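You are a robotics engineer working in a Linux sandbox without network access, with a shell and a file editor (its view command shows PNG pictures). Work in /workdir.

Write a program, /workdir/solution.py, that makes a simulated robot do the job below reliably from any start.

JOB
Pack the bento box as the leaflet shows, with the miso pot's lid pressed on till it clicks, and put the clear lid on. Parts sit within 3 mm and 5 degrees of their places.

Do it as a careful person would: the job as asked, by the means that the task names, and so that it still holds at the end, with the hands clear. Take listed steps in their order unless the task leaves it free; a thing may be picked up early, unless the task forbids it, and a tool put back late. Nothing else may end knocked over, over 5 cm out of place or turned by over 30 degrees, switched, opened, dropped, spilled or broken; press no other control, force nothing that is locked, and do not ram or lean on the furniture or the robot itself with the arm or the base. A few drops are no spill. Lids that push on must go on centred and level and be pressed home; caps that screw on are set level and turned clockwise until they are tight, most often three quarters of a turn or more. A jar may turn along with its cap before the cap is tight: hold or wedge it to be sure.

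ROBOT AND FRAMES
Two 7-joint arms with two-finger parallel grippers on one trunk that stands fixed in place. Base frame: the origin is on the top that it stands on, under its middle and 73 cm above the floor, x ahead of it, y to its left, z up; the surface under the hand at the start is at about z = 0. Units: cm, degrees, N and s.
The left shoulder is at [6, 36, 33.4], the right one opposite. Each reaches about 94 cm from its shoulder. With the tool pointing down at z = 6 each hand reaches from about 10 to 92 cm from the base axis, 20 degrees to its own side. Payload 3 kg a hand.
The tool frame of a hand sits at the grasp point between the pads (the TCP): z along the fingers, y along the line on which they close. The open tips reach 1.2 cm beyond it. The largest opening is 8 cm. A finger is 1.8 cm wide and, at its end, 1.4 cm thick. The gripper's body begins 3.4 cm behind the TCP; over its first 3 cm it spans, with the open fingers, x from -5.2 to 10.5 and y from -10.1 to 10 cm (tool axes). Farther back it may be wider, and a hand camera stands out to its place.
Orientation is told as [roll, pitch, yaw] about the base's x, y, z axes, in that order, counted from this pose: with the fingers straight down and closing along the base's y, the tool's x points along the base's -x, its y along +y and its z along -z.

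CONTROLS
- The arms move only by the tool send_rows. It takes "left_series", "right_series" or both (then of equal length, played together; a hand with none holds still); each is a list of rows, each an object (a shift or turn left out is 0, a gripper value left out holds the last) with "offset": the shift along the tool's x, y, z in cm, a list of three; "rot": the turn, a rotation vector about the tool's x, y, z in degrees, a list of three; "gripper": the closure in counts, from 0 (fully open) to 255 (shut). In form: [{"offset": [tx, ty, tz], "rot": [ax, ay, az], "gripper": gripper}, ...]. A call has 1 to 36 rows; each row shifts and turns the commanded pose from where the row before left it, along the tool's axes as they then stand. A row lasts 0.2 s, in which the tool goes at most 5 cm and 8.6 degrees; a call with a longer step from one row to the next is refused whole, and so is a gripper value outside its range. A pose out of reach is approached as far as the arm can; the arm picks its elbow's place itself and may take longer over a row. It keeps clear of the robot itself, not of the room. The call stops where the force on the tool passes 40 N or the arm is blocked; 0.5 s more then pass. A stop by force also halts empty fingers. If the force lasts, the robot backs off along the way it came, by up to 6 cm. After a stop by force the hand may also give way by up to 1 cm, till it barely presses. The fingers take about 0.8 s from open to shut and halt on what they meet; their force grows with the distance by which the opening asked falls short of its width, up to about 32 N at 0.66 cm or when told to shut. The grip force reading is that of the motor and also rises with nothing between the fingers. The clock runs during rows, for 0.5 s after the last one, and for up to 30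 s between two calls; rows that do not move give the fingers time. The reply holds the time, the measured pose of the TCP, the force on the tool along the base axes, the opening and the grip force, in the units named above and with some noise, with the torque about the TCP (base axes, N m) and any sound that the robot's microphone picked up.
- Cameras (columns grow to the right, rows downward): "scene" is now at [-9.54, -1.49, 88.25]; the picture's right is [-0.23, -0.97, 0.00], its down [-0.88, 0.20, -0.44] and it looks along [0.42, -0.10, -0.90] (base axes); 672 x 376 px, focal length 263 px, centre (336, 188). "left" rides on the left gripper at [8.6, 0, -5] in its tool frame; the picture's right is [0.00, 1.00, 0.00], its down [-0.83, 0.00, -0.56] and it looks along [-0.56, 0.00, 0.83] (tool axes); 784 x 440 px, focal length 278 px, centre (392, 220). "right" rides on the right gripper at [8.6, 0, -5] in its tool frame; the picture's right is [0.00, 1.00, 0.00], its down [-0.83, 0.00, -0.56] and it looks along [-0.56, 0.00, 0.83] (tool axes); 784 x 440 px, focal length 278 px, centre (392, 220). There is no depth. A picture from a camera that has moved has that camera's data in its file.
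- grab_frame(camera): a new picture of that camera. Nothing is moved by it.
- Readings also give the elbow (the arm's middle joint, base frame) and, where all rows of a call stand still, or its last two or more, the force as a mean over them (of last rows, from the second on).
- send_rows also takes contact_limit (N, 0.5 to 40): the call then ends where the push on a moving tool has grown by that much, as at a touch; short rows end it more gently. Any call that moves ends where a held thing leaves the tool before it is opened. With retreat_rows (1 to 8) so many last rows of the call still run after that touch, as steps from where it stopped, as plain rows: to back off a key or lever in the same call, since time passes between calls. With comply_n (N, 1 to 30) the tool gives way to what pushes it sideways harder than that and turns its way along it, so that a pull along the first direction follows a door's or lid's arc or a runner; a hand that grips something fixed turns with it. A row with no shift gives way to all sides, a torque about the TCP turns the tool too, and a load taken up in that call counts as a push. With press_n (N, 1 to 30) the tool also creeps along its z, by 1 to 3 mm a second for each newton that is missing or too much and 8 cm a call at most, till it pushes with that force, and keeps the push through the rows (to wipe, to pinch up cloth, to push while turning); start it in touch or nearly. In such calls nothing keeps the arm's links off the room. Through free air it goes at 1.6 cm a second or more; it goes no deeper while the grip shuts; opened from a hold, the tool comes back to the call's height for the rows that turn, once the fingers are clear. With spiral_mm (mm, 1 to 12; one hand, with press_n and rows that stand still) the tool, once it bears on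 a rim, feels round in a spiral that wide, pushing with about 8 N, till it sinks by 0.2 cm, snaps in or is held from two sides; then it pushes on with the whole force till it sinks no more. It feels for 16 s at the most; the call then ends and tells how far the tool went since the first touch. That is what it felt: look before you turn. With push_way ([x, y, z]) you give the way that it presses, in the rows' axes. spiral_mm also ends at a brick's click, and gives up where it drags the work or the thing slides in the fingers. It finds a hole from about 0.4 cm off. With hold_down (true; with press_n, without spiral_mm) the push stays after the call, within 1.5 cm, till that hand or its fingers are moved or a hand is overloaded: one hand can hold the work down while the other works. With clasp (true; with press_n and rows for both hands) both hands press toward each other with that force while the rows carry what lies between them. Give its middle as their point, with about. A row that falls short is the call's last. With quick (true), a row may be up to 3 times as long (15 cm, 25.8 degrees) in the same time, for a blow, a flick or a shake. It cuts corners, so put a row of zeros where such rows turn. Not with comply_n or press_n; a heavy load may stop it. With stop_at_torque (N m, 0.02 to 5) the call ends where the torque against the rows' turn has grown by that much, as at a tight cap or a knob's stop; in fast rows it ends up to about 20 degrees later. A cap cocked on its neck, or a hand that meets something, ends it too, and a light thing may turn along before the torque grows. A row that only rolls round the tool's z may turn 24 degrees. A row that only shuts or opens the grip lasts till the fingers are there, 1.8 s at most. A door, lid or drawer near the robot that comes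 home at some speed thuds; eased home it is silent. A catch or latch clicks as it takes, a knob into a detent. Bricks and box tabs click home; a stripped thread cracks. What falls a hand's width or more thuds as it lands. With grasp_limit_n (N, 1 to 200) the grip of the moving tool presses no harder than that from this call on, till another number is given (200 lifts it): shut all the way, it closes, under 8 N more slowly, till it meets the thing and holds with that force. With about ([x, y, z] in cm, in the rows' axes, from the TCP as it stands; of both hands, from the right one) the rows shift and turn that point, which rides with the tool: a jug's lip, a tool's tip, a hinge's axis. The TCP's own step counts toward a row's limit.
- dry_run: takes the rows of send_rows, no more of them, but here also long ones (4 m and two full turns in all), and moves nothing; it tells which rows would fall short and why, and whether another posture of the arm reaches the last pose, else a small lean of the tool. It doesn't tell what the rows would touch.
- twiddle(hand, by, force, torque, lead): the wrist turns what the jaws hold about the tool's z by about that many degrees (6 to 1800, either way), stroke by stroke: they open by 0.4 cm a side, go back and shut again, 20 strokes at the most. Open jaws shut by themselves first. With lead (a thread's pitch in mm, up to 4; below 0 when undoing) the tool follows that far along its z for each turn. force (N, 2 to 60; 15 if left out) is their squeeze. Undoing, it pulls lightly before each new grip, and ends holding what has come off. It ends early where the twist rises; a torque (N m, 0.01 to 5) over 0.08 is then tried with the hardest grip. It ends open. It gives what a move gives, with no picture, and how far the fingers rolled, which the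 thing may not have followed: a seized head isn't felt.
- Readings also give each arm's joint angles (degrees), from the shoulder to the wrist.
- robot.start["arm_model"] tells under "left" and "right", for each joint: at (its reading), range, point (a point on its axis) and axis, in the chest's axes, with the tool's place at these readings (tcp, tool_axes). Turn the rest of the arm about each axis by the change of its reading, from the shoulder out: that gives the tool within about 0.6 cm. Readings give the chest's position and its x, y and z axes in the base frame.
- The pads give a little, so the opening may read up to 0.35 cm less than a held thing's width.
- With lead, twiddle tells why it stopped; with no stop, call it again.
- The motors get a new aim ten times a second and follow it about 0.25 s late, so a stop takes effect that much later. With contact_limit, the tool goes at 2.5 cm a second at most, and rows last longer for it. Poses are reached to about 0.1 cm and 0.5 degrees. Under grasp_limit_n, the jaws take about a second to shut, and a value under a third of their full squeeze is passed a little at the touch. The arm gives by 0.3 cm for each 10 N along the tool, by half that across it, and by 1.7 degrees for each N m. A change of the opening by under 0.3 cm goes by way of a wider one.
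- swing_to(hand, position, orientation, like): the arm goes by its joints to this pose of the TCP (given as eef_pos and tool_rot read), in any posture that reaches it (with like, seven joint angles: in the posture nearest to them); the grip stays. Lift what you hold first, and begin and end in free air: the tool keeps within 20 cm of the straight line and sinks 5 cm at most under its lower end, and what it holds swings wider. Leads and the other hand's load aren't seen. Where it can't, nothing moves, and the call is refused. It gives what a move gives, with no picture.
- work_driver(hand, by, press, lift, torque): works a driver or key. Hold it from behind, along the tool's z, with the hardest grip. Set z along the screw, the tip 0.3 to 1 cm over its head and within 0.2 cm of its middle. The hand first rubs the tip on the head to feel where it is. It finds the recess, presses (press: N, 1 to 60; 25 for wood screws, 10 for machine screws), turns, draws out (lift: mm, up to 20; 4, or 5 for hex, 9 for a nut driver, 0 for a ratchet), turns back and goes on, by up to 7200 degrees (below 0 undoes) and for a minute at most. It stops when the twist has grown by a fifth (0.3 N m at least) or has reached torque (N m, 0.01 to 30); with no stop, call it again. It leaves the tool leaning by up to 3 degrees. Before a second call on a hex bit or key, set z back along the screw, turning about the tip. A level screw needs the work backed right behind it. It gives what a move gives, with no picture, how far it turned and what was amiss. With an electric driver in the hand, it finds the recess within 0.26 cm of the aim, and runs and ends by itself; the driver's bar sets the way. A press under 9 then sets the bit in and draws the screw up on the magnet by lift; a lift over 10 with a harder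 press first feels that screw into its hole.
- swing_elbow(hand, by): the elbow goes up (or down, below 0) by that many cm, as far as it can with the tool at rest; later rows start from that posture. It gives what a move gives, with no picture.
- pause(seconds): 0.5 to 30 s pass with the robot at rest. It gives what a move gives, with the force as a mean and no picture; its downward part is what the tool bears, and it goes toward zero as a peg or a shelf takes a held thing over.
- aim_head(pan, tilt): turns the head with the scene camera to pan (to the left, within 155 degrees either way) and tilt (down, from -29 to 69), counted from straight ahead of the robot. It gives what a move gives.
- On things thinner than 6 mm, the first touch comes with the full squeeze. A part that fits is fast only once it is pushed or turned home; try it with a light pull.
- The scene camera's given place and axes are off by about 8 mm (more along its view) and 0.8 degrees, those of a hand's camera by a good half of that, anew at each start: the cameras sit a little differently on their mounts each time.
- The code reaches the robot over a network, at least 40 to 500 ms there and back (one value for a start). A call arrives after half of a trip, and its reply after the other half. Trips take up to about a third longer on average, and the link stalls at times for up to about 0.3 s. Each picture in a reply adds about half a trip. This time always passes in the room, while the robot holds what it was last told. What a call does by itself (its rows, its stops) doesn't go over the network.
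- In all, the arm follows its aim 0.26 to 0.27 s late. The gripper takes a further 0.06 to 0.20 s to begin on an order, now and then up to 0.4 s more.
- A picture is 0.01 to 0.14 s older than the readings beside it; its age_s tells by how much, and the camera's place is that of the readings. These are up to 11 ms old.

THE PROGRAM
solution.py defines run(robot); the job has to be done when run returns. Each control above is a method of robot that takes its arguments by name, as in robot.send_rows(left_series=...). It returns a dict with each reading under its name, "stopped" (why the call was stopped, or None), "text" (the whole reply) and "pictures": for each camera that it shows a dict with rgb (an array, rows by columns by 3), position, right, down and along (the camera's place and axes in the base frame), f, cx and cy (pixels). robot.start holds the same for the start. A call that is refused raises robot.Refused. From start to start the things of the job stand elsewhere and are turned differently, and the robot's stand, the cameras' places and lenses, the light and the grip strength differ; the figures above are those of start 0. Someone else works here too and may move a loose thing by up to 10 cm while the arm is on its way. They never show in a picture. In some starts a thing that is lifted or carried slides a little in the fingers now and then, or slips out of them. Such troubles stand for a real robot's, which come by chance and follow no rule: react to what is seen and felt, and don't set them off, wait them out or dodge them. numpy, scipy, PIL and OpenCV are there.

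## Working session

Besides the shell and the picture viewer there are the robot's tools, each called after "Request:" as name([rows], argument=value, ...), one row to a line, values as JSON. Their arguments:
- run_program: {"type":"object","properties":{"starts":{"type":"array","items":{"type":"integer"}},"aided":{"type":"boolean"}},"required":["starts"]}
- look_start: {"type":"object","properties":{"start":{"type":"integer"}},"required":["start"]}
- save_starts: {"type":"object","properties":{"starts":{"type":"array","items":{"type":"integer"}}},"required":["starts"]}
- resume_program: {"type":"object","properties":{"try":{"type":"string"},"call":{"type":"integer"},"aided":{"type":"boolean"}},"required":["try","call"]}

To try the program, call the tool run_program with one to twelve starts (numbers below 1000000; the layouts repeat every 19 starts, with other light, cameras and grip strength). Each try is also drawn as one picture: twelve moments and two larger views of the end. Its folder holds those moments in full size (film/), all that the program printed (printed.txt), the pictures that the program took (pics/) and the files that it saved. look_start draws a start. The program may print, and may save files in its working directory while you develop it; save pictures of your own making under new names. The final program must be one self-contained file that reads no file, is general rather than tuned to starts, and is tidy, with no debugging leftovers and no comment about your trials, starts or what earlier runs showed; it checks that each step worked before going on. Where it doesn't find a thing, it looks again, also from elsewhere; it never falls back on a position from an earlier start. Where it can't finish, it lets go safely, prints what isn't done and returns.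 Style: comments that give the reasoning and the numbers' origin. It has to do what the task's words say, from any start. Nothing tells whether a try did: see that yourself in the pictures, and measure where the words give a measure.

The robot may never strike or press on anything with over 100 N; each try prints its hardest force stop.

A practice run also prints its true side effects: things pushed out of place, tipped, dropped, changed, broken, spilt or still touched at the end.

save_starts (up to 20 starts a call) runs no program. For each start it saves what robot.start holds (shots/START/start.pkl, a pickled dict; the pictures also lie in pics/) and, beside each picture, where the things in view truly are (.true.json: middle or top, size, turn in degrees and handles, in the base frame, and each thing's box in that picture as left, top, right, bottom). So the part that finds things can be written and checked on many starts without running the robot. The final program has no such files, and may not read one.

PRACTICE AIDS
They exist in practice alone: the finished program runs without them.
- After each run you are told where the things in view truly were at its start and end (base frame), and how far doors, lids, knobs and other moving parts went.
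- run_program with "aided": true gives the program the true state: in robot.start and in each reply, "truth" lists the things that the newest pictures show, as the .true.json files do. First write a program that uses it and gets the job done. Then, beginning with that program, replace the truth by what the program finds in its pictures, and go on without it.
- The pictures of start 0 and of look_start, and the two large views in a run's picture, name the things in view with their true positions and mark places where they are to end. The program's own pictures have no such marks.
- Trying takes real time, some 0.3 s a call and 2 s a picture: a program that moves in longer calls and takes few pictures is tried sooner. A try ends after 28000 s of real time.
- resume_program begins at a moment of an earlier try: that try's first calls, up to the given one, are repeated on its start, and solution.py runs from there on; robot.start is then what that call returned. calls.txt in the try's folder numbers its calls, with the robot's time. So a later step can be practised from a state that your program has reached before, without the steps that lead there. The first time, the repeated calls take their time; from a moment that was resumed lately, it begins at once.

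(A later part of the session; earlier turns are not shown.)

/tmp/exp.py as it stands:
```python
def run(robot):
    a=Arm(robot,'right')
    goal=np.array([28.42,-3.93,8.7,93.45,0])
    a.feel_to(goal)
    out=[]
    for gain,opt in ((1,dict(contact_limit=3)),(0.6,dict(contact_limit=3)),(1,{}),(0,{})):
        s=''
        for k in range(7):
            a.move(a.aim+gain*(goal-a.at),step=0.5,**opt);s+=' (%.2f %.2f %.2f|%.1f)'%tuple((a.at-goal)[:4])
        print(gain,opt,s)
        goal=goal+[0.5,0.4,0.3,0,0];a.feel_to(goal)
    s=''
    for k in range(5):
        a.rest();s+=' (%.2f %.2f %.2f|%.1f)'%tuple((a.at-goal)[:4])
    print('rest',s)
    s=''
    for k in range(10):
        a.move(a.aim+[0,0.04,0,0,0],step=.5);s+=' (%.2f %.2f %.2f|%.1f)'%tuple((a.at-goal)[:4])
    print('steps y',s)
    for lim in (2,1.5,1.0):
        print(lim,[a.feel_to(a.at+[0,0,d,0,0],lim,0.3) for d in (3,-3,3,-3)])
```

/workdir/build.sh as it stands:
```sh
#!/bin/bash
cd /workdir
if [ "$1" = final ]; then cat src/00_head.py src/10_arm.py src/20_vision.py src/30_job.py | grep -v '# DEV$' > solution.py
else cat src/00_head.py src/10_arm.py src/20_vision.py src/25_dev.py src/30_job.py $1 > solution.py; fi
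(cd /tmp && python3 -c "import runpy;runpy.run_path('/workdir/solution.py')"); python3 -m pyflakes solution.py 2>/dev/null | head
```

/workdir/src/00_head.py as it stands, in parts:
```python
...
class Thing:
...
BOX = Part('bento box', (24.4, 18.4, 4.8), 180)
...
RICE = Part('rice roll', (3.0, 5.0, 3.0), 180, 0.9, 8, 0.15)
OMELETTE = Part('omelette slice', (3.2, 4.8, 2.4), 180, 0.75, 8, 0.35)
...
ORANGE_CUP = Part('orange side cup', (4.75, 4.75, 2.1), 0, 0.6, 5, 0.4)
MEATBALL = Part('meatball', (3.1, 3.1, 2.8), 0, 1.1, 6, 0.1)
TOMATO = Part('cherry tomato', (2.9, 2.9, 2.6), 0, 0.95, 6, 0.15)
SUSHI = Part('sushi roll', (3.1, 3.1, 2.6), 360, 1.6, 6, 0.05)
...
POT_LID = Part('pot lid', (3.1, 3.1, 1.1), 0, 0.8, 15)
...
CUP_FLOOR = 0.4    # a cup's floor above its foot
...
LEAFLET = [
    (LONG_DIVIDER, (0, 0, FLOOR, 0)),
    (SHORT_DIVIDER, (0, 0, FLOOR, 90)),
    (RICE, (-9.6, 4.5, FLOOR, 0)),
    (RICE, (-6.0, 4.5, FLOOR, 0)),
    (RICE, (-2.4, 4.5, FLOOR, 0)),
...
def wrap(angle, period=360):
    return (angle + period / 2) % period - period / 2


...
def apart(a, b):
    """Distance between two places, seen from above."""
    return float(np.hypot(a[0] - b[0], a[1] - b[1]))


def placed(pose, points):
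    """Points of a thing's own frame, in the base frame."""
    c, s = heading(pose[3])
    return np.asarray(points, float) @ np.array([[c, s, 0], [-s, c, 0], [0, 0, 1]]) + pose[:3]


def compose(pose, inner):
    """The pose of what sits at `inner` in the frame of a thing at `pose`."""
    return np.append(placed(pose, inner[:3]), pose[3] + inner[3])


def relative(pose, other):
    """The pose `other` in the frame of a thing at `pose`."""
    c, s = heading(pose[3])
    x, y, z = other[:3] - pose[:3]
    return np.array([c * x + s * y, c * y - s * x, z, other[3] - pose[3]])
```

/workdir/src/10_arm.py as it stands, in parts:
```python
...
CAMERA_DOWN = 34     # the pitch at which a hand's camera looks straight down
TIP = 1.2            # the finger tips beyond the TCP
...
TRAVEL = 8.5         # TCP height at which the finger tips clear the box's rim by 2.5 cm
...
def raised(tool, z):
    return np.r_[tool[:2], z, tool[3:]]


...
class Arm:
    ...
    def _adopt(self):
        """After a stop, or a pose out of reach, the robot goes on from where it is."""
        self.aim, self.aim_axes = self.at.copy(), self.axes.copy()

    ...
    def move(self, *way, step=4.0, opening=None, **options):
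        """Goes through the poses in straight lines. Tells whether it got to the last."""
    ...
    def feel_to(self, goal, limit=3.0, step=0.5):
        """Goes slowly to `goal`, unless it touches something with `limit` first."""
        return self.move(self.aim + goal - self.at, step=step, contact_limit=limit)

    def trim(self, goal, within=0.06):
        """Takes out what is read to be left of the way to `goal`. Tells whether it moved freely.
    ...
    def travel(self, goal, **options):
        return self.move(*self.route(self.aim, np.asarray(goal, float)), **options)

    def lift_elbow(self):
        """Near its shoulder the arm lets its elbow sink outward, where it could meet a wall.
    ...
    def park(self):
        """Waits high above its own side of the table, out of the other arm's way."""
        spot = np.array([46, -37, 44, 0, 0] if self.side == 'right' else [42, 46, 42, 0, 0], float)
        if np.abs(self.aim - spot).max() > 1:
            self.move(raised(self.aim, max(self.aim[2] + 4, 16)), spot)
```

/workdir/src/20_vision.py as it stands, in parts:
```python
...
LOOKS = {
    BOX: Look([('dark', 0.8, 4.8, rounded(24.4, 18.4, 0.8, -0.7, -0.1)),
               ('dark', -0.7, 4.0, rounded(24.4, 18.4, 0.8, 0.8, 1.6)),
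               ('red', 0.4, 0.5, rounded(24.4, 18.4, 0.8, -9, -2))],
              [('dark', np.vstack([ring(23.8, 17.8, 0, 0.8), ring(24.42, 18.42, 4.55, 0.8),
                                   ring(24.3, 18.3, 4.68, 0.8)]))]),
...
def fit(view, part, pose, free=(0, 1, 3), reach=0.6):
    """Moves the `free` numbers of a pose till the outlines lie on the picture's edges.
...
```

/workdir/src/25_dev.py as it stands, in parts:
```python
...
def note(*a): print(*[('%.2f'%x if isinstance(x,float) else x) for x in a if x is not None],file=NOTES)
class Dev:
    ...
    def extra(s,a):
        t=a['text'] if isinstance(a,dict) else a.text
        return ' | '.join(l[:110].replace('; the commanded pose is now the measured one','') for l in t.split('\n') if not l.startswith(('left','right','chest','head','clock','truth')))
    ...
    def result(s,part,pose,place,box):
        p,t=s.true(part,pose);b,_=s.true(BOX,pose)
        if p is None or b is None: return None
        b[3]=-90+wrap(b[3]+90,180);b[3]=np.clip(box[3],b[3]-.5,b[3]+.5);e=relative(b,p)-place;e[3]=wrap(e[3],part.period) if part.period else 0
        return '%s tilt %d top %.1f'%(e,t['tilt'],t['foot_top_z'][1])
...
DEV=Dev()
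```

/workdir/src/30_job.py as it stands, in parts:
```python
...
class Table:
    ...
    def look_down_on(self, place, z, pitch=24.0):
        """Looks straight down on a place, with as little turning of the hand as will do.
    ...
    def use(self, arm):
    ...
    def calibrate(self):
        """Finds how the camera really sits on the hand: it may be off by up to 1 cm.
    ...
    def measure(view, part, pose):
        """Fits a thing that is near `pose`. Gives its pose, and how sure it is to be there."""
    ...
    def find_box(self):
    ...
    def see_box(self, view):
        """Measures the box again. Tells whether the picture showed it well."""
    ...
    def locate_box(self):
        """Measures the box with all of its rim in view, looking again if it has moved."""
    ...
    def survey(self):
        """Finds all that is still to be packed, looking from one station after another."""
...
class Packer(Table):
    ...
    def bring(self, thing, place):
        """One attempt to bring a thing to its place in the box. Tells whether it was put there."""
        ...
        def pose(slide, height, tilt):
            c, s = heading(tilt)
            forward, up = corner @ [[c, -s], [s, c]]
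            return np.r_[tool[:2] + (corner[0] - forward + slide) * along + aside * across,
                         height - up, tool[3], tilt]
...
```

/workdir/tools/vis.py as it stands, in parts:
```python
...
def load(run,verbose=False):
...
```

```bash
cd /workdir; cat > tools/state.py <<'E'
"""state.py RUN PIC -> prints python that defines restore(packer) for the state at that picture"""
import sys,pickle,numpy as np
run,k=sys.argv[1],int(sys.argv[2])
L=pickle.load(open(f'/workdir/runs/{run}/log.pkl','rb'));l=L[k]
M={};C={}
for x in L[:k+1]:
    if x['mount'] is not None: M[x['side']]=[round(float(v),4) for v in x['mount']]
    if x['colour'] is not None: C[x['side']]=[round(float(v),2) for v in x['colour']]
T=[(n,[round(float(v),3) for v in p]) for n,p in l['things']]
print('call',l['call'],file=sys.stderr)
print(f'''
def restore(P):
    P.mounts={{k:np.array(v) for k,v in {M}.items()}};P.colours={{k:np.array(v) for k,v in {C}.items()}}
    P.arm=P.arms[{l['side']!r}];P.box=np.array({[round(float(v),3) for v in l['box']]})
    parts={{p.name:p for p in LOOKS}}
    P.things=[Thing(parts[n],np.array(p)) for n,p in {T}]
    for t in P.things:
        for part,place in LEAFLET:
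            if part is t.part and apart(compose(P.box,np.array(place,float)),t.pose)<1: t.place=np.array(place,float)
''')
E
python3 tools/state.py 018_start4 100 > /tmp/exp.py; cat >> /tmp/exp.py <<'E'
def run(robot):
    robot=DEV.wrap(robot);P=Packer(robot);restore(P);arm=P.arm
    def where(t):
        v=P.look_down_on(t.pose,18);P.see_box(v)
        p,s=P.measure(v,t.part,t.pose);t.pose=p
        return relative(P.box,p),P.box.copy(),DEV.result(t.part,p,t.place,P.box)
    def drag(t,d,turn,force):
        top=t.pose[2]+t.part.size[2]
        tool=np.r_[t.pose[:2],top+TIP,arm.aim[3],0]
        arm.travel(raised(tool,TRAVEL),opening=0)
        arm.feel_to(raised(tool,tool[2]+.4));arm.trim(raised(tool,tool[2]+.4))
        arm.feel_to(raised(tool,tool[2]-.5),2,.15)
        a=arm.at.copy();note('  touch',a-tool,DEV.extra(arm))
        dd=placed(P.box*[0,0,0,1],[*d,0])
        arm.move(arm.aim,arm.aim,arm.aim,arm.aim+np.r_[dd,turn,0],step=.1,press_n=force);arm._adopt()
        note('  dragged',relative(np.r_[a[:3],P.box[3]],arm.at[:4])[:3],arm.at[3]-a[3],arm.force,DEV.extra(arm))
        arm.move(raised(arm.aim,arm.aim[2]+.6),raised(arm.aim,TRAVEL),step=1.5)
    for part,moves in ((RICE,[((.3,0),0,2),((0,.3),0,2),((-.3,-.3),4,4)]),(OMELETTE,[((.3,0),0,2),((-.3,.3),4,4)]),(SUSHI,[((0,.3),0,2),((0,-.3),8,4)]),(POT_LID,[((0,.3),0,2),((-.2,-.3),0,4)]),(TOMATO,[((.3,0),0,2)]),(MEATBALL,[((0,.3),0,2)])):
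        t=min([t for t in P.things if t.part is part],key=lambda t:abs(t.place[0]-(-6 if part is RICE else 0)))
        r,b,tr=where(t);note('AT',part.name,r-t.place,tr)
        for d,turn,f in moves:
            drag(t,d,turn,f);r2,b2,tr=where(t);note('DRAG',part.name,d,turn,f,'->',r2-r,'box',b2-b,tr);r,b=r2,b2
    arm.park()
E
./build.sh /tmp/exp.py
```

```text
call 458
```

Request:
resume_program(try="018_start4", call=458, aided=true)

```text
start 4: the program crashed; ended at 693 s after 1 calls; force stops 0; side effects: none; picture: runs/019_start4/film.png
truly, at the start (base frame, cm): bento box middle [31.1, -4.3, 2.4], turned -93.0 degrees; long divider middle [50.0, -36.3, 2.9], turned -85.0 degrees; short divider middle [46.4, -36.7, 2.9], turned -85.0 degrees; rice roll middle [40.7, 28.6, 2.3], turned -115.0 degrees; rice roll middle [37.9, 22.7, 2.3], turned -115.0 degrees; rice roll middle [35.2, 16.8, 2.3], turned -115.0 degrees; omelette slice middle [30.5, 26.2, 2.0], turned -115.0 degrees; omelette slice middle [27.7, 20.3, 2.0], turned -115.0 degrees; sushi roll middle [23.9, 29.2, 2.1], turned -115.0 degrees; sushi roll middle [21.1, 23.3, 2.1], turned -115.0 degrees; cherry tomato middle [26.7, 35.3, 2.1], turned -115.0 degrees; meatball middle [33.3, 32.2, 2.2], turned -115.0 degrees; green side cup middle [47.4, 6.0, 1.0], turned -79.0 degrees; orange side cup middle [48.4, -1.1, 1.0], turned -88.0 degrees; miso pot middle [44.6, -7.3, 1.3], turned -86.0 degrees; bento lid middle [29.3, -34.6, 1.7], turned -85.0 degrees
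truly, at the end (base frame, cm): bento box middle [31.6, -5.5, 2.4], turned -94.0 degrees; long divider middle [31.6, -5.5, 2.4], turned -94.0 degrees; short divider middle [31.6, -5.5, 2.4], turned -4.0 degrees; rice roll middle [40.7, 28.6, 2.3], turned -115.0 degrees; rice roll middle [35.5, 20.8, 2.3], turned -121.0 degrees; rice roll middle [35.2, 16.8, 2.3], turned -115.0 degrees; omelette slice middle [30.5, 26.2, 2.0], turned -115.0 degrees; omelette slice middle [27.8, 20.3, 2.0], turned -115.0 degrees; sushi roll middle [23.9, 29.2, 2.1], turned -115.0 degrees; sushi roll middle [26.6, -7.2, 2.1], turned 177.0 degrees; cherry tomato middle [35.6, -7.3, 1.8], turned -75.0 degrees; meatball middle [33.3, 32.2, 2.2], turned -115.0 degrees; green side cup middle [47.4, 6.0, 1.0], turned -79.0 degrees; orange side cup middle [48.4, -1.1, 1.0], turned -88.0 degrees; miso pot middle [44.6, -7.3, 1.3], turned -86.0 degrees; bento lid middle [29.3, -34.6, 1.7], turned -85.0 degrees
Traceback (most recent call last):
  File "solution.py", line 1600, in run
    r,b,tr=where(t);note('AT',part.name,r-t.place,tr)
           ~~~~~^^^
  File "solution.py", line 1584, in where
    v=P.look_down_on(t.pose,18);P.see_box(v)
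  File "solution.py", line 946, in look_down_on
    return self.look_from(*place[:2], z, min(yaws, key=awkwardness), pitch)
           ~~~~~~~~~~~~~~^^^^^^^^^^^^^^^^^^^^^^^^^^^^^^^^^^^^^^^^^^^^^^^^^^
  File "solution.py", line 927, in look_from
    arm.travel(tool, opening=None if arm.holding else 8)
    ~~~~~~~~~~^^^^^^^^^^^^^^^^^^^^^^^^^^^^^^^^^^^^^^^^^^
  File "solution.py", line 323, in travel
    return self.move(*self.route(self.aim, np.asarray(goal, float)), **options)
           ~~~~~~~~~^^^^^^^^^^^^^^^^^^^^^^^^^^^^^^^^^^^^^^^^^^^^^^^^^^^^^^^^^^^
  File "solution.py", line 225, in move
    stopped = self._send([row for row, _ in batch], **options)
  File "solution.py", line 212, in _send
    reply = self.robot.send_rows(**{f'{self.side}_series': rows}, **options)
  File "solution.py", line 791, in call
    s.calls+=1;r=getattr(robot,n)(**k);s.clock=r.get('clock',s.clock)
                 ~~~~~~~~~~~~~~~~^^^^^
Refused: row 1 steps farther than a row can; nothing moved
```

View /workdir/runs/019_start4/film.png

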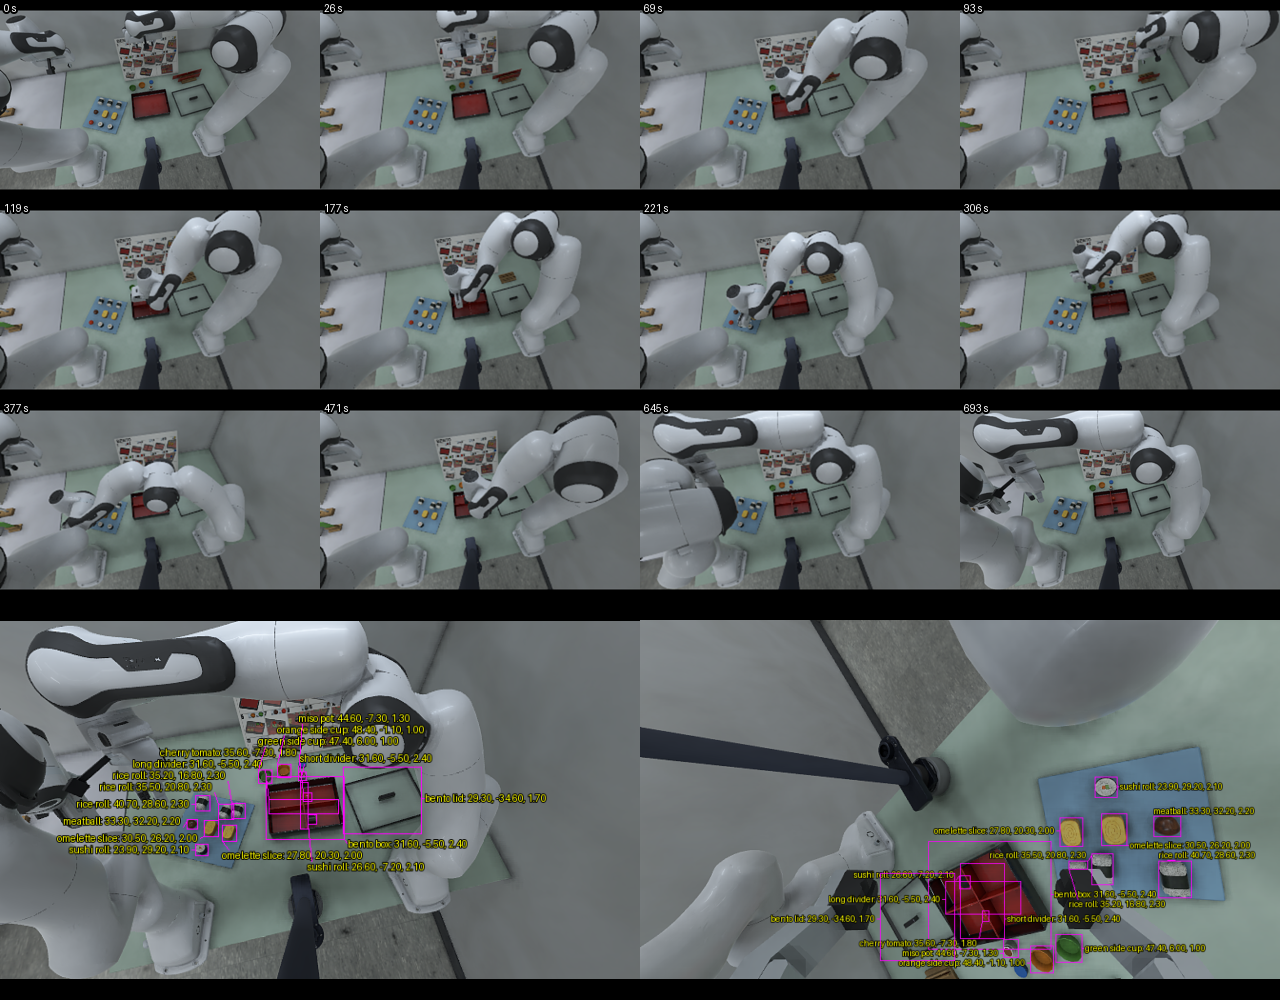

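```bash
cd /workdir; head -5 runs/019_start4/calls.txt | cut -c1-250; wc -l runs/019_start4/calls.txt; diff <(cut -c1-200 runs/018_start4/calls.txt | head -458) <(cut -c1-200 runs/019_start4/calls.txt) | head -30
```

```text
1 1.9 s send_rows
2 2.8 s send_rows
3 4.8 s send_rows
4 5.0 s grab_frame
5 7.5 s send_rows
458 runs/019_start4/calls.txt
5,19c5,19
< 5 7.7 s send_rows
< 6 7.9 s grab_frame
< 7 10.5 s send_rows
< 8 10.7 s grab_frame
< 9 12.8 s send_rows
< 10 13.0 s grab_frame
< 11 16.4 s send_rows
< 12 16.6 s grab_frame
< 13 20.0 s send_rows
< 14 20.2 s grab_frame
< 15 26.7 s send_rows
< 16 26.9 s grab_frame
< 17 29.7 s send_rows
< 18 29.9 s grab_frame
< 19 33.9 s send_rows
---
> 5 7.5 s send_rows
> 6 7.7 s grab_frame
> 7 10.3 s send_rows
> 8 10.4 s grab_frame
> 9 12.5 s send_rows
> 10 12.7 s grab_frame
> 11 16.1 s send_rows
> 12 16.2 s grab_frame
> 13 19.6 s send_rows
> 14 19.9 s grab_frame
> 15 26.3 s send_rows
> 16 26.4 s grab_frame
> 17 29.2 s send_rows
```

```bash
cd /workdir; cat > /tmp/exp.py <<'E'
def run(robot):
    robot=DEV.wrap(robot);P=Packer(robot)
    P.use(P.arms['right']);P.find_box();P.calibrate();P.survey()
    def where(t):
        v=P.look_down_on(t.pose,18)
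        p,s=fit(v,BOX,P.box,reach=.25)
        if s>.3: P.box=p
        p,s=P.measure(v,t.part,t.pose);t.pose=p
        return relative(P.box,p),P.box.copy(),DEV.result(t.part,p,t.place,P.box)
    def drag(t,d,turn,force):
        arm=P.arm
        top=t.pose[2]+(CUP_FLOOR if t.part is ORANGE_CUP else t.part.size[2])
        tool=np.r_[t.pose[:2],top+TIP,P.box[3]+180*round((arm.aim[3]-P.box[3])/180),0]
        arm.travel(raised(tool,TRAVEL),opening=0)
        arm.feel_to(raised(tool,tool[2]+.4));arm.trim(raised(tool,tool[2]+.4))
        arm.feel_to(raised(tool,tool[2]-.5),2,.15)
        a=arm.at.copy();note('  touch',a-tool,DEV.extra(arm))
        dd=placed(P.box*[0,0,0,1],[*d,0])
        arm.move(arm.aim,arm.aim,arm.aim,arm.aim+np.r_[dd,turn,0],step=.1,press_n=force);arm._adopt()
        note('  dragged',relative(np.r_[a[:3],P.box[3]],arm.at[:4])[:3],arm.at[3]-a[3],arm.force,DEV.extra(arm))
        arm.move(raised(arm.aim,arm.aim[2]+.6),raised(arm.aim,TRAVEL),step=1.5)
    todo={3:[((.3,0),0,2),((0,.3),0,2),((-.3,-.3),4,4)],5:[((.3,0),0,2),((-.3,.3),4,4)],7:[((-.3,0),0,2),((.3,.3),0,4),((0,-.3),0,2)],9:[((.3,0),0,2),((-.3,.3),0,2)],11:[((0,.3),0,2),((0,-.3),8,4)]}
    for k,moves in todo.items():
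        part,place=LEAFLET[k];place=np.array(place,float)
        for _ in range(4):
            P.arm.lift_elbow()
            t=min([t for t in P.things if t.part is part and t.place is None],key=lambda t:apart(t.pose,P.box))
            if P.bring(t,place): break
        else: continue
        t.place=place
        r,b,tr=where(t);note('AT',part.name,r-t.place,tr)
        for d,turn,f in moves:
            drag(t,d,turn,f);r2,b2,tr=where(t);note('DRAG',part.name,d,turn,f,'->',r2-r,'box',b2-b,tr);r,b=r2,b2
        P.locate_box()
    part,place=LEAFLET[-1];place=np.array(place,float)
    for _ in range(4):
        t=[t for t in P.things if t.part is part][0]
        if P.bring(t,place): break
    P.look_down_on(P.box,28,CAMERA_DOWN);note(DEV.result(part,t.pose,place,P.box))
    P.look_down_on(P.box+[-16,0,0,0],16,0)
    P.arm.park()
E
sed -i 's/0, 1.1, 6, 0.1)/0, 1.45, 6, 0.45)/; s/0, 0.95, 6, 0.15)/0, 1.35, 6, 0.55)/' src/00_head.py; grep -E "^(MEAT|TOMA)" src/00_head.py
./build.sh /tmp/exp.py
```

```text
MEATBALL = Part('meatball', (3.1, 3.1, 2.8), 0, 1.45, 6, 0.45)
TOMATO = Part('cherry tomato', (2.9, 2.9, 2.6), 0, 1.35, 6, 0.55)
```

Request:
run_program(starts=[4,15], aided=true)

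```text
start 4: the program ran to its end; ended at 458 s after 307 calls; force stops 0; side effects: none; picture: runs/020_start4/film.png
truly, at the start (base frame, cm): bento box middle [31.1, -4.3, 2.4], turned -93.0 degrees; long divider middle [50.0, -36.3, 2.9], turned -85.0 degrees; short divider middle [46.4, -36.7, 2.9], turned -85.0 degrees; rice roll middle [40.7, 28.6, 2.3], turned -115.0 degrees; rice roll middle [37.9, 22.7, 2.3], turned -115.0 degrees; rice roll middle [35.2, 16.8, 2.3], turned -115.0 degrees; omelette slice middle [30.5, 26.2, 2.0], turned -115.0 degrees; omelette slice middle [27.7, 20.3, 2.0], turned -115.0 degrees; sushi roll middle [23.9, 29.2, 2.1], turned -115.0 degrees; sushi roll middle [21.1, 23.3, 2.1], turned -115.0 degrees; cherry tomato middle [26.7, 35.3, 2.1], turned -115.0 degrees; meatball middle [33.3, 32.2, 2.2], turned -115.0 degrees; green side cup middle [47.4, 6.0, 1.0], turned -79.0 degrees; orange side cup middle [48.4, -1.1, 1.0], turned -88.0 degrees; miso pot middle [44.6, -7.3, 1.3], turned -86.0 degrees; bento lid middle [29.3, -34.6, 1.7], turned -85.0 degrees
truly, at the end (base frame, cm): bento box middle [31.7, -4.7, 2.4], turned -92.0 degrees; long divider middle [50.0, -36.3, 2.9], turned -85.0 degrees; short divider middle [46.4, -36.7, 2.9], turned -85.0 degrees; rice roll middle [40.7, 28.6, 2.3], turned -115.0 degrees; rice roll middle [37.9, 22.7, 2.3], turned -115.0 degrees; rice roll middle [36.3, 1.0, 2.0], turned -88.0 degrees; omelette slice middle [30.5, 26.2, 2.0], turned -115.0 degrees; omelette slice middle [27.9, 4.0, 1.7], turned -88.0 degrees; sushi roll middle [23.9, 29.2, 2.1], turned -115.0 degrees; sushi roll middle [27.2, -6.8, 1.8], turned -84.0 degrees; cherry tomato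 middle [26.7, 35.3, 2.1], turned -115.0 degrees; meatball middle [36.0, -13.3, 2.3], turned -120.0 degrees; green side cup middle [47.4, 6.0, 1.0], turned -79.0 degrees; orange side cup middle [35.7, -13.5, 1.5], turned -2.0 degrees; miso pot middle [44.6, -7.3, 1.3], turned -86.0 degrees; bento lid middle [31.8, -4.7, 5.5], turned -92.0 degrees

start 15: the program ran to its end; ended at 496 s after 307 calls; force stops 0; side effects: none; picture: runs/020_start15/film.png
truly, at the start (base frame, cm): bento box middle [31.4, -0.4, 2.4], turned -92.0 degrees; long divider middle [49.6, -38.5, 2.9], turned -84.0 degrees; short divider middle [46.0, -38.8, 2.9], turned -84.0 degrees; rice roll middle [42.3, 32.0, 2.3], turned -89.0 degrees; rice roll middle [42.4, 25.5, 2.3], turned -89.0 degrees; rice roll middle [42.5, 19.0, 2.3], turned -89.0 degrees; omelette slice middle [34.2, 25.4, 2.0], turned -89.0 degrees; omelette slice middle [34.3, 18.9, 2.0], turned -89.0 degrees; sushi roll middle [26.9, 25.3, 2.1], turned -89.0 degrees; sushi roll middle [27.0, 18.8, 2.1], turned -89.0 degrees; cherry tomato middle [26.8, 32.0, 2.1], turned -89.0 degrees; meatball middle [34.1, 32.1, 2.2], turned -89.0 degrees; green side cup middle [47.6, 7.7, 1.0], turned -76.0 degrees; orange side cup middle [47.3, -2.2, 1.0], turned -61.0 degrees; miso pot middle [48.0, -10.7, 1.3], turned -86.0 degrees; bento lid middle [30.0, -37.1, 1.7], turned -88.0 degrees
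truly, at the end (base frame, cm): bento box middle [31.1, -0.4, 2.4], turned -92.0 degrees; long divider middle [49.6, -38.5, 2.9], turned -84.0 degrees; short divider middle [46.0, -38.8, 2.9], turned -84.0 degrees; rice roll middle [42.3, 32.0, 2.3], turned -89.0 degrees; rice roll middle [42.4, 25.5, 2.3], turned -89.0 degrees; rice roll middle [35.8, 5.5, 2.0], turned -88.0 degrees; omelette slice middle [34.2, 25.4, 2.0], turned -89.0 degrees; omelette slice middle [27.1, 8.1, 1.7], turned -88.0 degrees; sushi roll middle [26.9, 25.3, 2.1], turned -89.0 degrees; sushi roll middle [26.4, -2.4, 1.8], turned -81.0 degrees; cherry tomato middle [26.8, 32.0, 2.1], turned -89.0 degrees; meatball middle [35.9, -9.3, 2.5], turned -82.0 degrees; green side cup middle [47.6, 7.7, 1.0], turned -76.0 degrees; orange side cup middle [36.0, -9.3, 1.5], turned 28.0 degrees; miso pot middle [48.0, -10.7, 1.3], turned -86.0 degrees; bento lid middle [31.1, -0.8, 5.9], turned -91.0 degrees
```

```bash
cd /workdir; for s in 4 15; do echo == $s; grep -E "^AT|DRAG|dragged|probe|above|BRING bento|carried.*|^\[|see bento|hover|LOST|MISSED" runs/020_start$s/notes.txt | sed 's/| stopped.*//' | cut -c1-150; done
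```

```text
== 4
   carried 4.94 slide [ 0.08 -0.02  0.03  0.9 ] tilt 0
AT rice roll [ 0.03 -0.05  0.    0.62] [ 0.05 -0.01  0.    0.03] tilt 0 top 3.5
  dragged [ 0.35 -0.03  0.  ] 0.00 [0.1 0.1 0.7] 
DRAG rice roll (0.3, 0) 0 2 -> [ 0.37 -0.1   0.   -0.54] box [ 0.01  0.01  0.   -0.01] [ 0.36 -0.09  0.    0.04] tilt 0 top 3.5
  dragged [-0.04  0.34  0.01] 0.00 [-0.1  1.   0.2] 
DRAG rice roll (0, 0.3) 0 2 -> [-0.04  0.3   0.    0.5 ] box [-0.01  0.01  0.   -0.02] [0.34 0.2  0.   0.06] tilt 0 top 3.5
  dragged [-0.24 -0.12 -0.04] 3.90 [ 2.2 -1.6  4.4] 
DRAG rice roll (-0.3, -0.3) 4 4 -> [-0.21 -0.25  0.    3.81] box [0.   0.   0.   0.03] [ 0.06 -0.11  0.    4.03] tilt 0 top 3.5
   carried 4.73 slide [ 0.14 -0.01  0.03 -0.1 ] tilt 0
AT omelette slice [-0.06  0.03  0.   -1.8 ] [-0.08  0.06  0.   -0.01] tilt 0 top 2.9
  dragged [ 0.3   0.07 -0.02] 0.00 [-0.1  0.2 -0.3] 
DRAG omelette slice (0.3, 0) 0 2 -> [ 0.21  0.04  0.   -0.08] box [-0.01  0.01  0.   -0.07] [0.13 0.06 0.   0.06] tilt 0 top 2.9
  dragged [-0.36  0.25  0.01] 4.00 [ 0.4 -0.6  4.5] 
DRAG omelette slice (-0.3, 0.3) 4 4 -> [-0.37  0.26  0.    3.66] box [0.   0.01 0.   0.02] [-0.19  0.34  0.    4.04] tilt 0 top 2.9
   carried 4.74 slide [ 4.7   4.65 17.04  0.  ] tilt 1
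AT orange side cup [-0.05 -0.45  0.   88.98] [-0.04 -0.48  0.    0.  ] tilt 0 top 2.6
  dragged [-0.26  0.04 -0.06] 0.00 [-1.1 -0.5  3. ] 
DRAG orange side cup (-0.3, 0) 0 2 -> [-0.24  0.81  0.   -0.  ] box [0.03 0.02 0.   0.  ] [-0.28  0.42  0.    0.  ] tilt 0 top 2.6
  dragged [ 0.27  0.31 -0.02] 0.00 [-0.8  0.4  3.5] 
DRAG orange side cup (0.3, 0.3) 0 4 -> [ 0.35  0.16  0.   -0.03] box [-0.02 -0.    0.    0.03] [0.12 0.53 0.   0.  ] tilt 0 top 2.6
  dragged [-0.02 -0.3   0.01] 0.00 [-0.1 -0.2 -0.2] 
DRAG orange side cup (0, -0.3) 0 2 -> [ 0.   -1.07  0.    0.03] box [-0.01 -0.01  0.   -0.03] [ 0.06 -0.57  0.    0.  ] tilt 0 top 2.6
   carried 3.00 slide [ 4.66  4.42 17.36  0.  ] tilt 0
AT meatball [-0.07 -0.52  0.   -0.06] [-0.16 -0.08 -0.4   0.  ] tilt 10 top 4.1
  dragged [0.29 0.05 0.  ] -0.50 [0.3 0.8 3. ] 
DRAG meatball (0.3, 0) 0 2 -> [ 0.01 -0.09  0.    0.02] box [ 0.01 -0.02  0.   -0.02] [ 0.04  0.03 -0.1   0.  ] tilt 4 top 3.8
  dragged [-0.19  0.27  0.  ] 0.00 [ 0.  -0.2  1. ] 
DRAG meatball (-0.3, 0.3) 0 2 -> [-0.02  0.26  0.    0.01] box [ 0.01 -0.    0.   -0.01] [-0.27  0.22 -0.4   0.  ] tilt 10 top 4.1
   carried 3.10 slide [ 0.1  -0.05  0.   -0.08] tilt 0
AT sushi roll [ 0.04  0.08  0.   -0.09] [-0.04  0.08  0.    0.01] tilt 0 top 3.1
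  dragged [0.01 0.26 0.  ] -0.10 [-1.2  0.2  2.8] 
DRAG sushi roll (0, 0.3) 0 2 -> [-0.04  0.24  0.    0.4 ] box [ 0.02 -0.02  0.   -0.02] [-0.05  0.28  0.    0.03] tilt 0 top 3.1
  dragged [-0.01 -0.18  0.  ] 8.00 [1.2 0.8 6.4] 
DRAG sushi roll (0, -0.3) 8 4 -> [ 0.02 -0.27  0.    8.39] box [ 0.04  0.03  0.   -0.31] [-0.02  0.09  0.    8.34] tilt 0 top 3.1
BRING bento lid [ 29.36 -34.71   0.   -85.28] left [ 29.36 -34.71   3.2  -85.28   0.  ] 3.20 put [ 31.62  -4.46   7.1  -92.03   0.  ] True 56.90
   see bento lid [ 29.4  -34.6    0.   -85.28] 1.00 err [ 0.1   0.    0.   -0.28]
   hover [-0.    0.04  0.   -0.11] 0.88
   carried 1.36 slide [-4.   -0.24 16.29 -0.1 ] tilt 0
   above [-0.01  0.04  1.49 -0.19  0.1 ]
   probe 0.70 [-0.   -0.08  0.55 -0.09  0.3 ] [0.19 1.49 0.19] [ 0.2  -0.16  0.04]  
   probe 0.40 [-0.01 -0.11  0.16 -0.19 -0.2 ] [ 0.07 -0.17 -1.91] [ 0.05 -0.03  0.04]  
   probe 0.10 [ 0.01 -0.04 -0.05 -0.19 -0.7 ] [ 0.05 -0.24  0.32] [-0.36  0.15 -0.05]  
   probe -0.20 [ 0.09 -0.08 -0.1  -0.19 -0.5 ] [-2.01  0.41  8.1 ] [0.02 0.   0.18]  
   probe -0.50 [ 0.12 -0.12 -0.11 -0.19 -0.3 ] [-3.49  4.79 16.92] [ 0.01 -0.01  0.1 ]  
[-0.    0.1  -0.1   0.22] tilt 0 top 7.1
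== 15
   carried 4.96 slide [-0.15  0.07  0.01  1.1 ] tilt 0
AT rice roll [-0.02 -0.12  0.    0.73] [ 0.04 -0.11  0.    0.03] tilt 0 top 3.5
  dragged [ 0.26  0.03 -0.03] -0.40 [-0.5  0.1  2.1] 
DRAG rice roll (0.3, 0) 0 2 -> [ 0.3   0.03  0.   -0.83] box [-0.01  0.06  0.   -0.05] [ 0.34 -0.1   0.    0.08] tilt 0 top 3.5
  dragged [0.03 0.24 0.01] 0.10 [-1.8 -0.9  2.9] 
DRAG rice roll (0, 0.3) 0 2 -> [0.04 0.43 0.   0.52] box [ 0.    0.02  0.   -0.02] [0.32 0.29 0.   0.11] tilt 0 top 3.5
  dragged [-0.35 -0.3  -0.02] 3.70 [ 1.  -1.4  5.4] 
DRAG rice roll (-0.3, -0.3) 4 4 -> [-0.35 -0.32  0.    3.59] box [-0.02 -0.02  0.   -0.09] [ 0.02 -0.03  0.    4.19] tilt 0 top 3.5
   carried 4.74 slide [-0.11  0.   -0.07 -0.4 ] tilt 0
AT omelette slice [-0.03  0.06  0.    0.14] [ 0.    0.1   0.   -0.61] tilt 0 top 2.9
  dragged [ 0.22 -0.01 -0.01] 0.00 [0.8 2.2 2.1] 
DRAG omelette slice (0.3, 0) 0 2 -> [ 0.32  0.    0.   -1.51] box [-0.04  0.03  0.   -0.06] [ 0.31  0.1   0.   -0.55] tilt 0 top 2.9
  dragged [-0.33  0.19 -0.01] 4.00 [ 0.2 -0.1  4.6] 
DRAG omelette slice (-0.3, 0.3) 4 4 -> [-0.39  0.14  0.    5.67] box [ 0.02 -0.02  0.    0.  ] [-0.09  0.19  0.    3.45] tilt 0 top 2.9
   carried 4.75 slide [ 5.    4.63 17.08  0.  ] tilt 0
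AT orange side cup [-0.29 -0.21  0.   89.57] [-0.28 -0.24  0.    0.  ] tilt 0 top 2.6
  dragged [-0.2   0.06 -0.02] 0.00 [-0.7 -0.8  2.6] 
DRAG orange side cup (-0.3, 0) 0 2 -> [-0.25  0.42  0.    0.02] box [-0.   -0.02  0.   -0.02] [-0.59  0.15  0.    0.  ] tilt 0 top 2.6
  dragged [ 0.23  0.25 -0.04] 0.00 [-0.4  0.6  5.3] 
DRAG orange side cup (0.3, 0.3) 0 4 -> [ 0.06  0.83  0.   -0.02] box [0.   0.05 0.   0.02] [-0.5   1.05  0.    0.  ] tilt 0 top 2.6
  dragged [ 0.07 -0.28  0.  ] 0.00 [ 0.7 -1.2  1.9] 
DRAG orange side cup (0, -0.3) 0 2 -> [0.14 0.74 0.   0.03] box [ 0.01  0.    0.   -0.03] [-0.32  1.76  0.    0.  ] tilt 0 top 2.6
   carried 3.04 slide [ 4.29  4.51 17.5   0.  ] tilt 0
   carried 3.01 slide [ 4.21  4.45 17.15  0.  ] tilt 7
   carried 2.96 slide [ 4.2   4.2  17.19  0.  ] tilt 17
AT meatball [-0.15 -0.12  0.   -0.01] [ 0.31  0.17 -0.5   0.  ] tilt 46 top 4.7
  dragged [ 0.34 -0.1  -0.03] 0.00 [0.1 0.1 1.1] 
DRAG meatball (0.3, 0) 0 2 -> [ 0.24 -0.22  0.    0.04] box [ 0.02  0.01  0.   -0.04] [ 0.51  0.18 -0.5   0.  ] tilt 45 top 4.6
  dragged [-0.38  0.31  0.03] 0.00 [-0.9  0.9  4.7] 
DRAG meatball (-0.3, 0.3) 0 2 -> [-0.06  0.01  0.   -0.05] box [-0.01  0.01  0.    0.05] [ 0.01  0.46 -0.8   0.  ] tilt 56 top 4.9
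   carried 3.07 slide [-0.1  -0.04  0.01  1.89] tilt 0
AT sushi roll [-0.11 -0.06  0.    3.01] [-0.12 -0.06  0.    2.02] tilt 0 top 3.1
  dragged [-0.01  0.22  0.  ] 0.00 [-1.1 -0.6  2.9] 
DRAG sushi roll (0, 0.3) 0 2 -> [-0.01  0.12  0.   -1.04] box [0. 0. 0. 0.] [-0.12  0.14  0.    2.02] tilt 0 top 3.1
  dragged [-0.1  -0.18 -0.01] 8.00 [ 1.4 -1.2  5.9] 
DRAG sushi roll (0, -0.3) 8 4 -> [-0.1  -0.19  0.    7.43] box [-0.07 -0.01  0.   -0.04] [-0.31 -0.16  0.   10.06] tilt 0 top 3.1
BRING bento lid [ 29.93 -36.91   0.   -87.52] left [ 29.93 -36.91   3.2  -87.52   0.  ] 3.20 put [ 31.21  -0.25   7.1  -91.05   0.  ] True 34.70
   see bento lid [ 29.9  -37.05   0.   -87.6 ] 1.00 err [-0.1   0.05  0.    0.4 ]
   hover [ 0.03 -0.    0.   -0.25] 0.86
   carried 1.40 slide [-4.35  0.01 16.52 -0.1 ] tilt 0
   above [ 0.04 -0.03  1.52 -0.15  0.1 ]
   probe 0.70 [-0.05 -0.2   0.88 -0.35 -0.3 ] [-1.98  0.27  7.79] [-0.08 -0.12 -0.02]  
   probe 0.40 [-0.02 -0.23  0.87 -0.35 -0.3 ] [-2.86  1.1  12.99] [0.09 0.03 0.05]  
   probe 0.10 [-0.02 -0.17  0.28 -0.25 -0.3 ] [-2.6   4.11 19.6 ] [0.12 0.01 0.11]  
[ 0.4   0.01 -0.1   0.5 ] tilt 2 top 8.1
```

```bash
cd /workdir; for s in 4 15; do echo == $s; awk '/BRING orange/{f=1} /BRING sushi/{f=0} f' runs/020_start$s/notes.txt | sed 's/| stopped.*//; s/stopped in row.*//' | cut -c1-150; done
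```

```text
== 4
BRING orange side cup [ 48.5   -1.15   0.   -90.  ] right [48.5  -1.15  2.7   0.    0.  ] 6.15 put [ 35.36 -13.26   3.2   87.     0.  ] True 24.80
   [pic 22 call 114 t 171 sight]
   see orange side cup [ 48.38  -1.13   0.   -90.  ] 0.80 err [-0.02 -0.03  0.    0.  ]
   shut [ 0.05 -0.05  0.07  0.    0.1 ] 4.74
   [pic 23 call 119 t 182 carry]
   box still? [ 0.01 -0.05  0.   -0.3 ] 0.35 err [ 0.02 -0.04  0.   -0.  ]
   [pic 24 call 121 t 184 locate_box]
   box [ 0.03  0.07  0.   -0.15] 1.00 err [ 0.05  0.03  0.   -0.15]
   carried 4.74 slide [ 4.7   4.65 17.04  0.  ] tilt 1
   down [-0.06  0.05  0.45  0.05 -0.2 ]
   [pic 25 call 130 t 196 where]
AT orange side cup [-0.05 -0.45  0.   88.98] [-0.04 -0.48  0.    0.  ] tilt 0 top 2.6
  touch [ 0.05 -0.01  1.7   0.03  0.  ] 
  dragged [-0.26  0.04 -0.06] 0.00 [-1.1 -0.5  3. ] 
   [pic 26 call 138 t 209 where]
DRAG orange side cup (-0.3, 0) 0 2 -> [-0.24  0.81  0.   -0.  ] box [0.03 0.02 0.   0.  ] [-0.28  0.42  0.    0.  ] tilt 0 top 2.6
  touch [-0.03 -0.    0.04 -0.18  0.1 ] 
  dragged [ 0.27  0.31 -0.02] 0.00 [-0.8  0.4  3.5] 
   [pic 27 call 146 t 224 where]
DRAG orange side cup (0.3, 0.3) 0 4 -> [ 0.35  0.16  0.   -0.03] box [-0.02 -0.    0.    0.03] [0.12 0.53 0.   0.  ] tilt 0 top 2.6
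  touch [ 0.03  0.12  1.7  -0.    0.1 ] 
  dragged [-0.02 -0.3   0.01] 0.00 [-0.1 -0.2 -0.2] 
   [pic 28 call 154 t 237 where]
DRAG orange side cup (0, -0.3) 0 2 -> [ 0.   -1.07  0.    0.03] box [-0.01 -0.01  0.   -0.03] [ 0.06 -0.57  0.    0.  ] tilt 0 top 2.6
   [pic 29 call 156 t 239 locate_box]
   box [-0.01  0.04  0.    0.09] 0.88 err [ 0.03 -0.07  0.   -0.03]
BRING meatball [ 33.42  32.21   0.8  -90.  ] right [33.42 32.21  3.35 90.    0.  ] 4.50 put [ 35.82 -13.32   3.45  87.97   0.  ] True 30.00
   [pic 30 call 159 t 242 sight]
   see meatball [ 33.3   32.17   0.8  -90.  ] 0.57 err [ 0.   -0.03  0.    0.  ]
   shut [ 0.13 -0.01 -0.17  0.    0.3 ] 3.00
   [pic 31 call 165 t 254 carry]
   box still? [-0.03 -0.02  0.    0.16] 0.35 err [ 0.03 -0.07  0.   -0.03]
   [pic 32 call 167 t 256 locate_box]
   box [ 0.05  0.02  0.   -0.15] 1.00 err [ 0.08 -0.04  0.   -0.18]
   carried 3.00 slide [ 4.66  4.42 17.36  0.  ] tilt 0
   down [ 0.03 -0.09  0.53  0.28  0.  ]
   [pic 33 call 176 t 268 where]
AT meatball [-0.07 -0.52  0.   -0.06] [-0.16 -0.08 -0.4   0.  ] tilt 10 top 4.1
  touch [-0.    0.06  0.03  0.12  0.  ] 
  dragged [0.29 0.05 0.  ] -0.50 [0.3 0.8 3. ] 
   [pic 34 call 188 t 283 where]
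DRAG meatball (0.3, 0) 0 2 -> [ 0.01 -0.09  0.    0.02] box [ 0.01 -0.02  0.   -0.02] [ 0.04  0.03 -0.1   0.  ] tilt 4 top 3.8
  touch [-0.06  0.02  0.05 -0.06  0.1 ] 
  dragged [-0.19  0.27  0.  ] 0.00 [ 0.  -0.2  1. ] 
   [pic 35 call 200 t 299 where]
DRAG meatball (-0.3, 0.3) 0 2 -> [-0.02  0.26  0.    0.01] box [ 0.01 -0.    0.   -0.01] [-0.27  0.22 -0.4   0.  ] tilt 10 top 4.1
   [pic 36 call 202 t 301 locate_box]
   box [0.03 0.03 0.   0.09] 0.85 err [ 0.07 -0.07  0.   -0.06]
   [pic 37 call 206 t 307 free_spots]
== 15
BRING orange side cup [ 47.28  -2.07   0.   -90.  ] right [47.28 -2.07  2.7   0.    0.  ] 6.15 put [35.43 -9.    3.2  88.59  0.  ] True 28.10
   [pic 22 call 113 t 188 sight]
   see orange side cup [ 47.21  -2.06   0.   -90.  ] 0.88 err [-0.09  0.14  0.    0.  ]
   shut [-0.05  0.   -0.01  0.1   0.4 ] 4.75
   [pic 23 call 119 t 199 carry]
   box still? [ 0.09 -0.06  0.   -0.53] 0.30 err [-0.15  0.11  0.   -0.41]
   [pic 24 call 121 t 202 locate_box]
   box [ 0.06  0.04  0.   -0.08] 1.00 err [-0.08  0.15  0.   -0.49]
   carried 4.75 slide [ 5.    4.63 17.08  0.  ] tilt 0
   down [-0.13  0.03  0.25  0.39  0.1 ]
   [pic 25 call 133 t 218 where]
AT orange side cup [-0.29 -0.21  0.   89.57] [-0.28 -0.24  0.    0.  ] tilt 0 top 2.6
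  touch [-0.07  0.2   1.65  0.15  0.  ] 
  dragged [-0.2   0.06 -0.02] 0.00 [-0.7 -0.8  2.6] 
   [pic 26 call 141 t 232 where]
DRAG orange side cup (-0.3, 0) 0 2 -> [-0.25  0.42  0.    0.02] box [-0.   -0.02  0.   -0.02] [-0.59  0.15  0.    0.  ] tilt 0 top 2.6
  touch [0.   0.08 1.68 0.08 0.1 ] 
  dragged [ 0.23  0.25 -0.04] 0.00 [-0.4  0.6  5.3] 
   [pic 27 call 149 t 246 where]
DRAG orange side cup (0.3, 0.3) 0 4 -> [ 0.06  0.83  0.   -0.02] box [0.   0.05 0.   0.02] [-0.5   1.05  0.    0.  ] tilt 0 top 2.6
  touch [-0.   -0.03  1.68 -0.14  0.1 ] 
  dragged [ 0.07 -0.28  0.  ] 0.00 [ 0.7 -1.2  1.9] 
   [pic 28 call 157 t 259 where]
DRAG orange side cup (0, -0.3) 0 2 -> [0.14 0.74 0.   0.03] box [ 0.01  0.    0.   -0.03] [-0.32  1.76  0.    0.  ] tilt 0 top 2.6
   [pic 29 call 159 t 261 locate_box]
   box [-0.02  0.    0.    0.06] 0.69 err [-0.15  0.17  0.   -0.03]
BRING meatball [ 34.    32.27   0.8  -90.  ] right [34.   32.27  3.35 90.    0.  ] 4.50 put [35.59 -9.01  3.45 88.97  0.  ] True 30.40
   [pic 30 call 162 t 265 sight]
   see meatball [ 34.02  32.47   0.8  -90.  ] 0.52 err [-0.08  0.37  0.    0.  ]
   shut [ 0.09  0.09 -0.04 -0.1   0.1 ] 3.04
   [pic 31 call 167 t 276 carry]
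   box still? [ 0.11 -0.11  0.   -0.47] 0.20 err [-0.15  0.17  0.   -0.03]
   [pic 32 call 169 t 278 locate_box]
   box [ 0.05  0.03  0.   -0.09] 1.00 err [-0.1   0.2   0.   -0.12]
   carried 3.04 slide [ 4.29  4.51 17.5   0.  ] tilt 0
   down [-0.14 -0.05  1.63  0.12 -0.2 ]
   [pic 33 call 172 t 284 blocked]
   BLOCKED [-0.14 -0.05  1.63  0.12 -0.2 ]
   [pic 34 call 175 t 288 locate_box]
   box [-0.01  0.02  0.    0.02] 1.00 err [-0.11  0.22  0.   -0.1 ]
   [pic 35 call 177 t 290 carry]
   box still? [ 0.07 -0.19  0.   -0.63] 0.15 err [-0.11  0.22  0.   -0.1 ]
   [pic 36 call 179 t 293 locate_box]
   box [ 0.01 -0.02  0.    0.  ] 0.99 err [-0.11  0.2   0.   -0.1 ]
   carried 3.01 slide [ 4.21  4.45 17.15  0.  ] tilt 7
   down [-0.03 -0.06  1.4   0.   -0.1 ]
   [pic 37 call 182 t 299 blocked]
   BLOCKED [-0.03 -0.06  1.4   0.   -0.1 ]
   [pic 38 call 185 t 303 locate_box]
   box [ 0.01  0.01  0.   -0.01] 1.00 err [-0.1   0.21  0.   -0.11]
   [pic 39 call 187 t 306 carry]
   box still? [ 0.07 -0.07  0.   -0.4 ] 0.00 err [-0.1   0.21  0.   -0.11]
   [pic 40 call 189 t 309 locate_box]
   box [-0.04  0.    0.    0.02] 0.99 err [-0.14  0.21  0.   -0.09]
   carried 2.96 slide [ 4.2   4.2  17.19  0.  ] tilt 17
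   down [-0.05  0.03  0.59 -0.01  0.  ]
   [pic 41 call 198 t 323 where]
AT meatball [-0.15 -0.12  0.   -0.01] [ 0.31  0.17 -0.5   0.  ] tilt 46 top 4.7
  touch [ 0.1   0.07  0.27 -0.22  0.  ] 
  dragged [ 0.34 -0.1  -0.03] 0.00 [0.1 0.1 1.1] 
   [pic 42 call 209 t 339 where]
DRAG meatball (0.3, 0) 0 2 -> [ 0.24 -0.22  0.    0.04] box [ 0.02  0.01  0.   -0.04] [ 0.51  0.18 -0.5   0.  ] tilt 45 top 4.6
  touch [ 0.03 -0.04  0.24  0.02  0.  ] 
  dragged [-0.38  0.31  0.03] 0.00 [-0.9  0.9  4.7] 
   [pic 43 call 217 t 351 where]
DRAG meatball (-0.3, 0.3) 0 2 -> [-0.06  0.01  0.   -0.05] box [-0.01  0.01  0.    0.05] [ 0.01  0.46 -0.8   0.  ] tilt 56 top 4.9
   [pic 44 call 219 t 353 locate_box]
   box [ 0.01 -0.02  0.    0.05] 0.81 err [-0.13  0.15  0.   -0.02]
```

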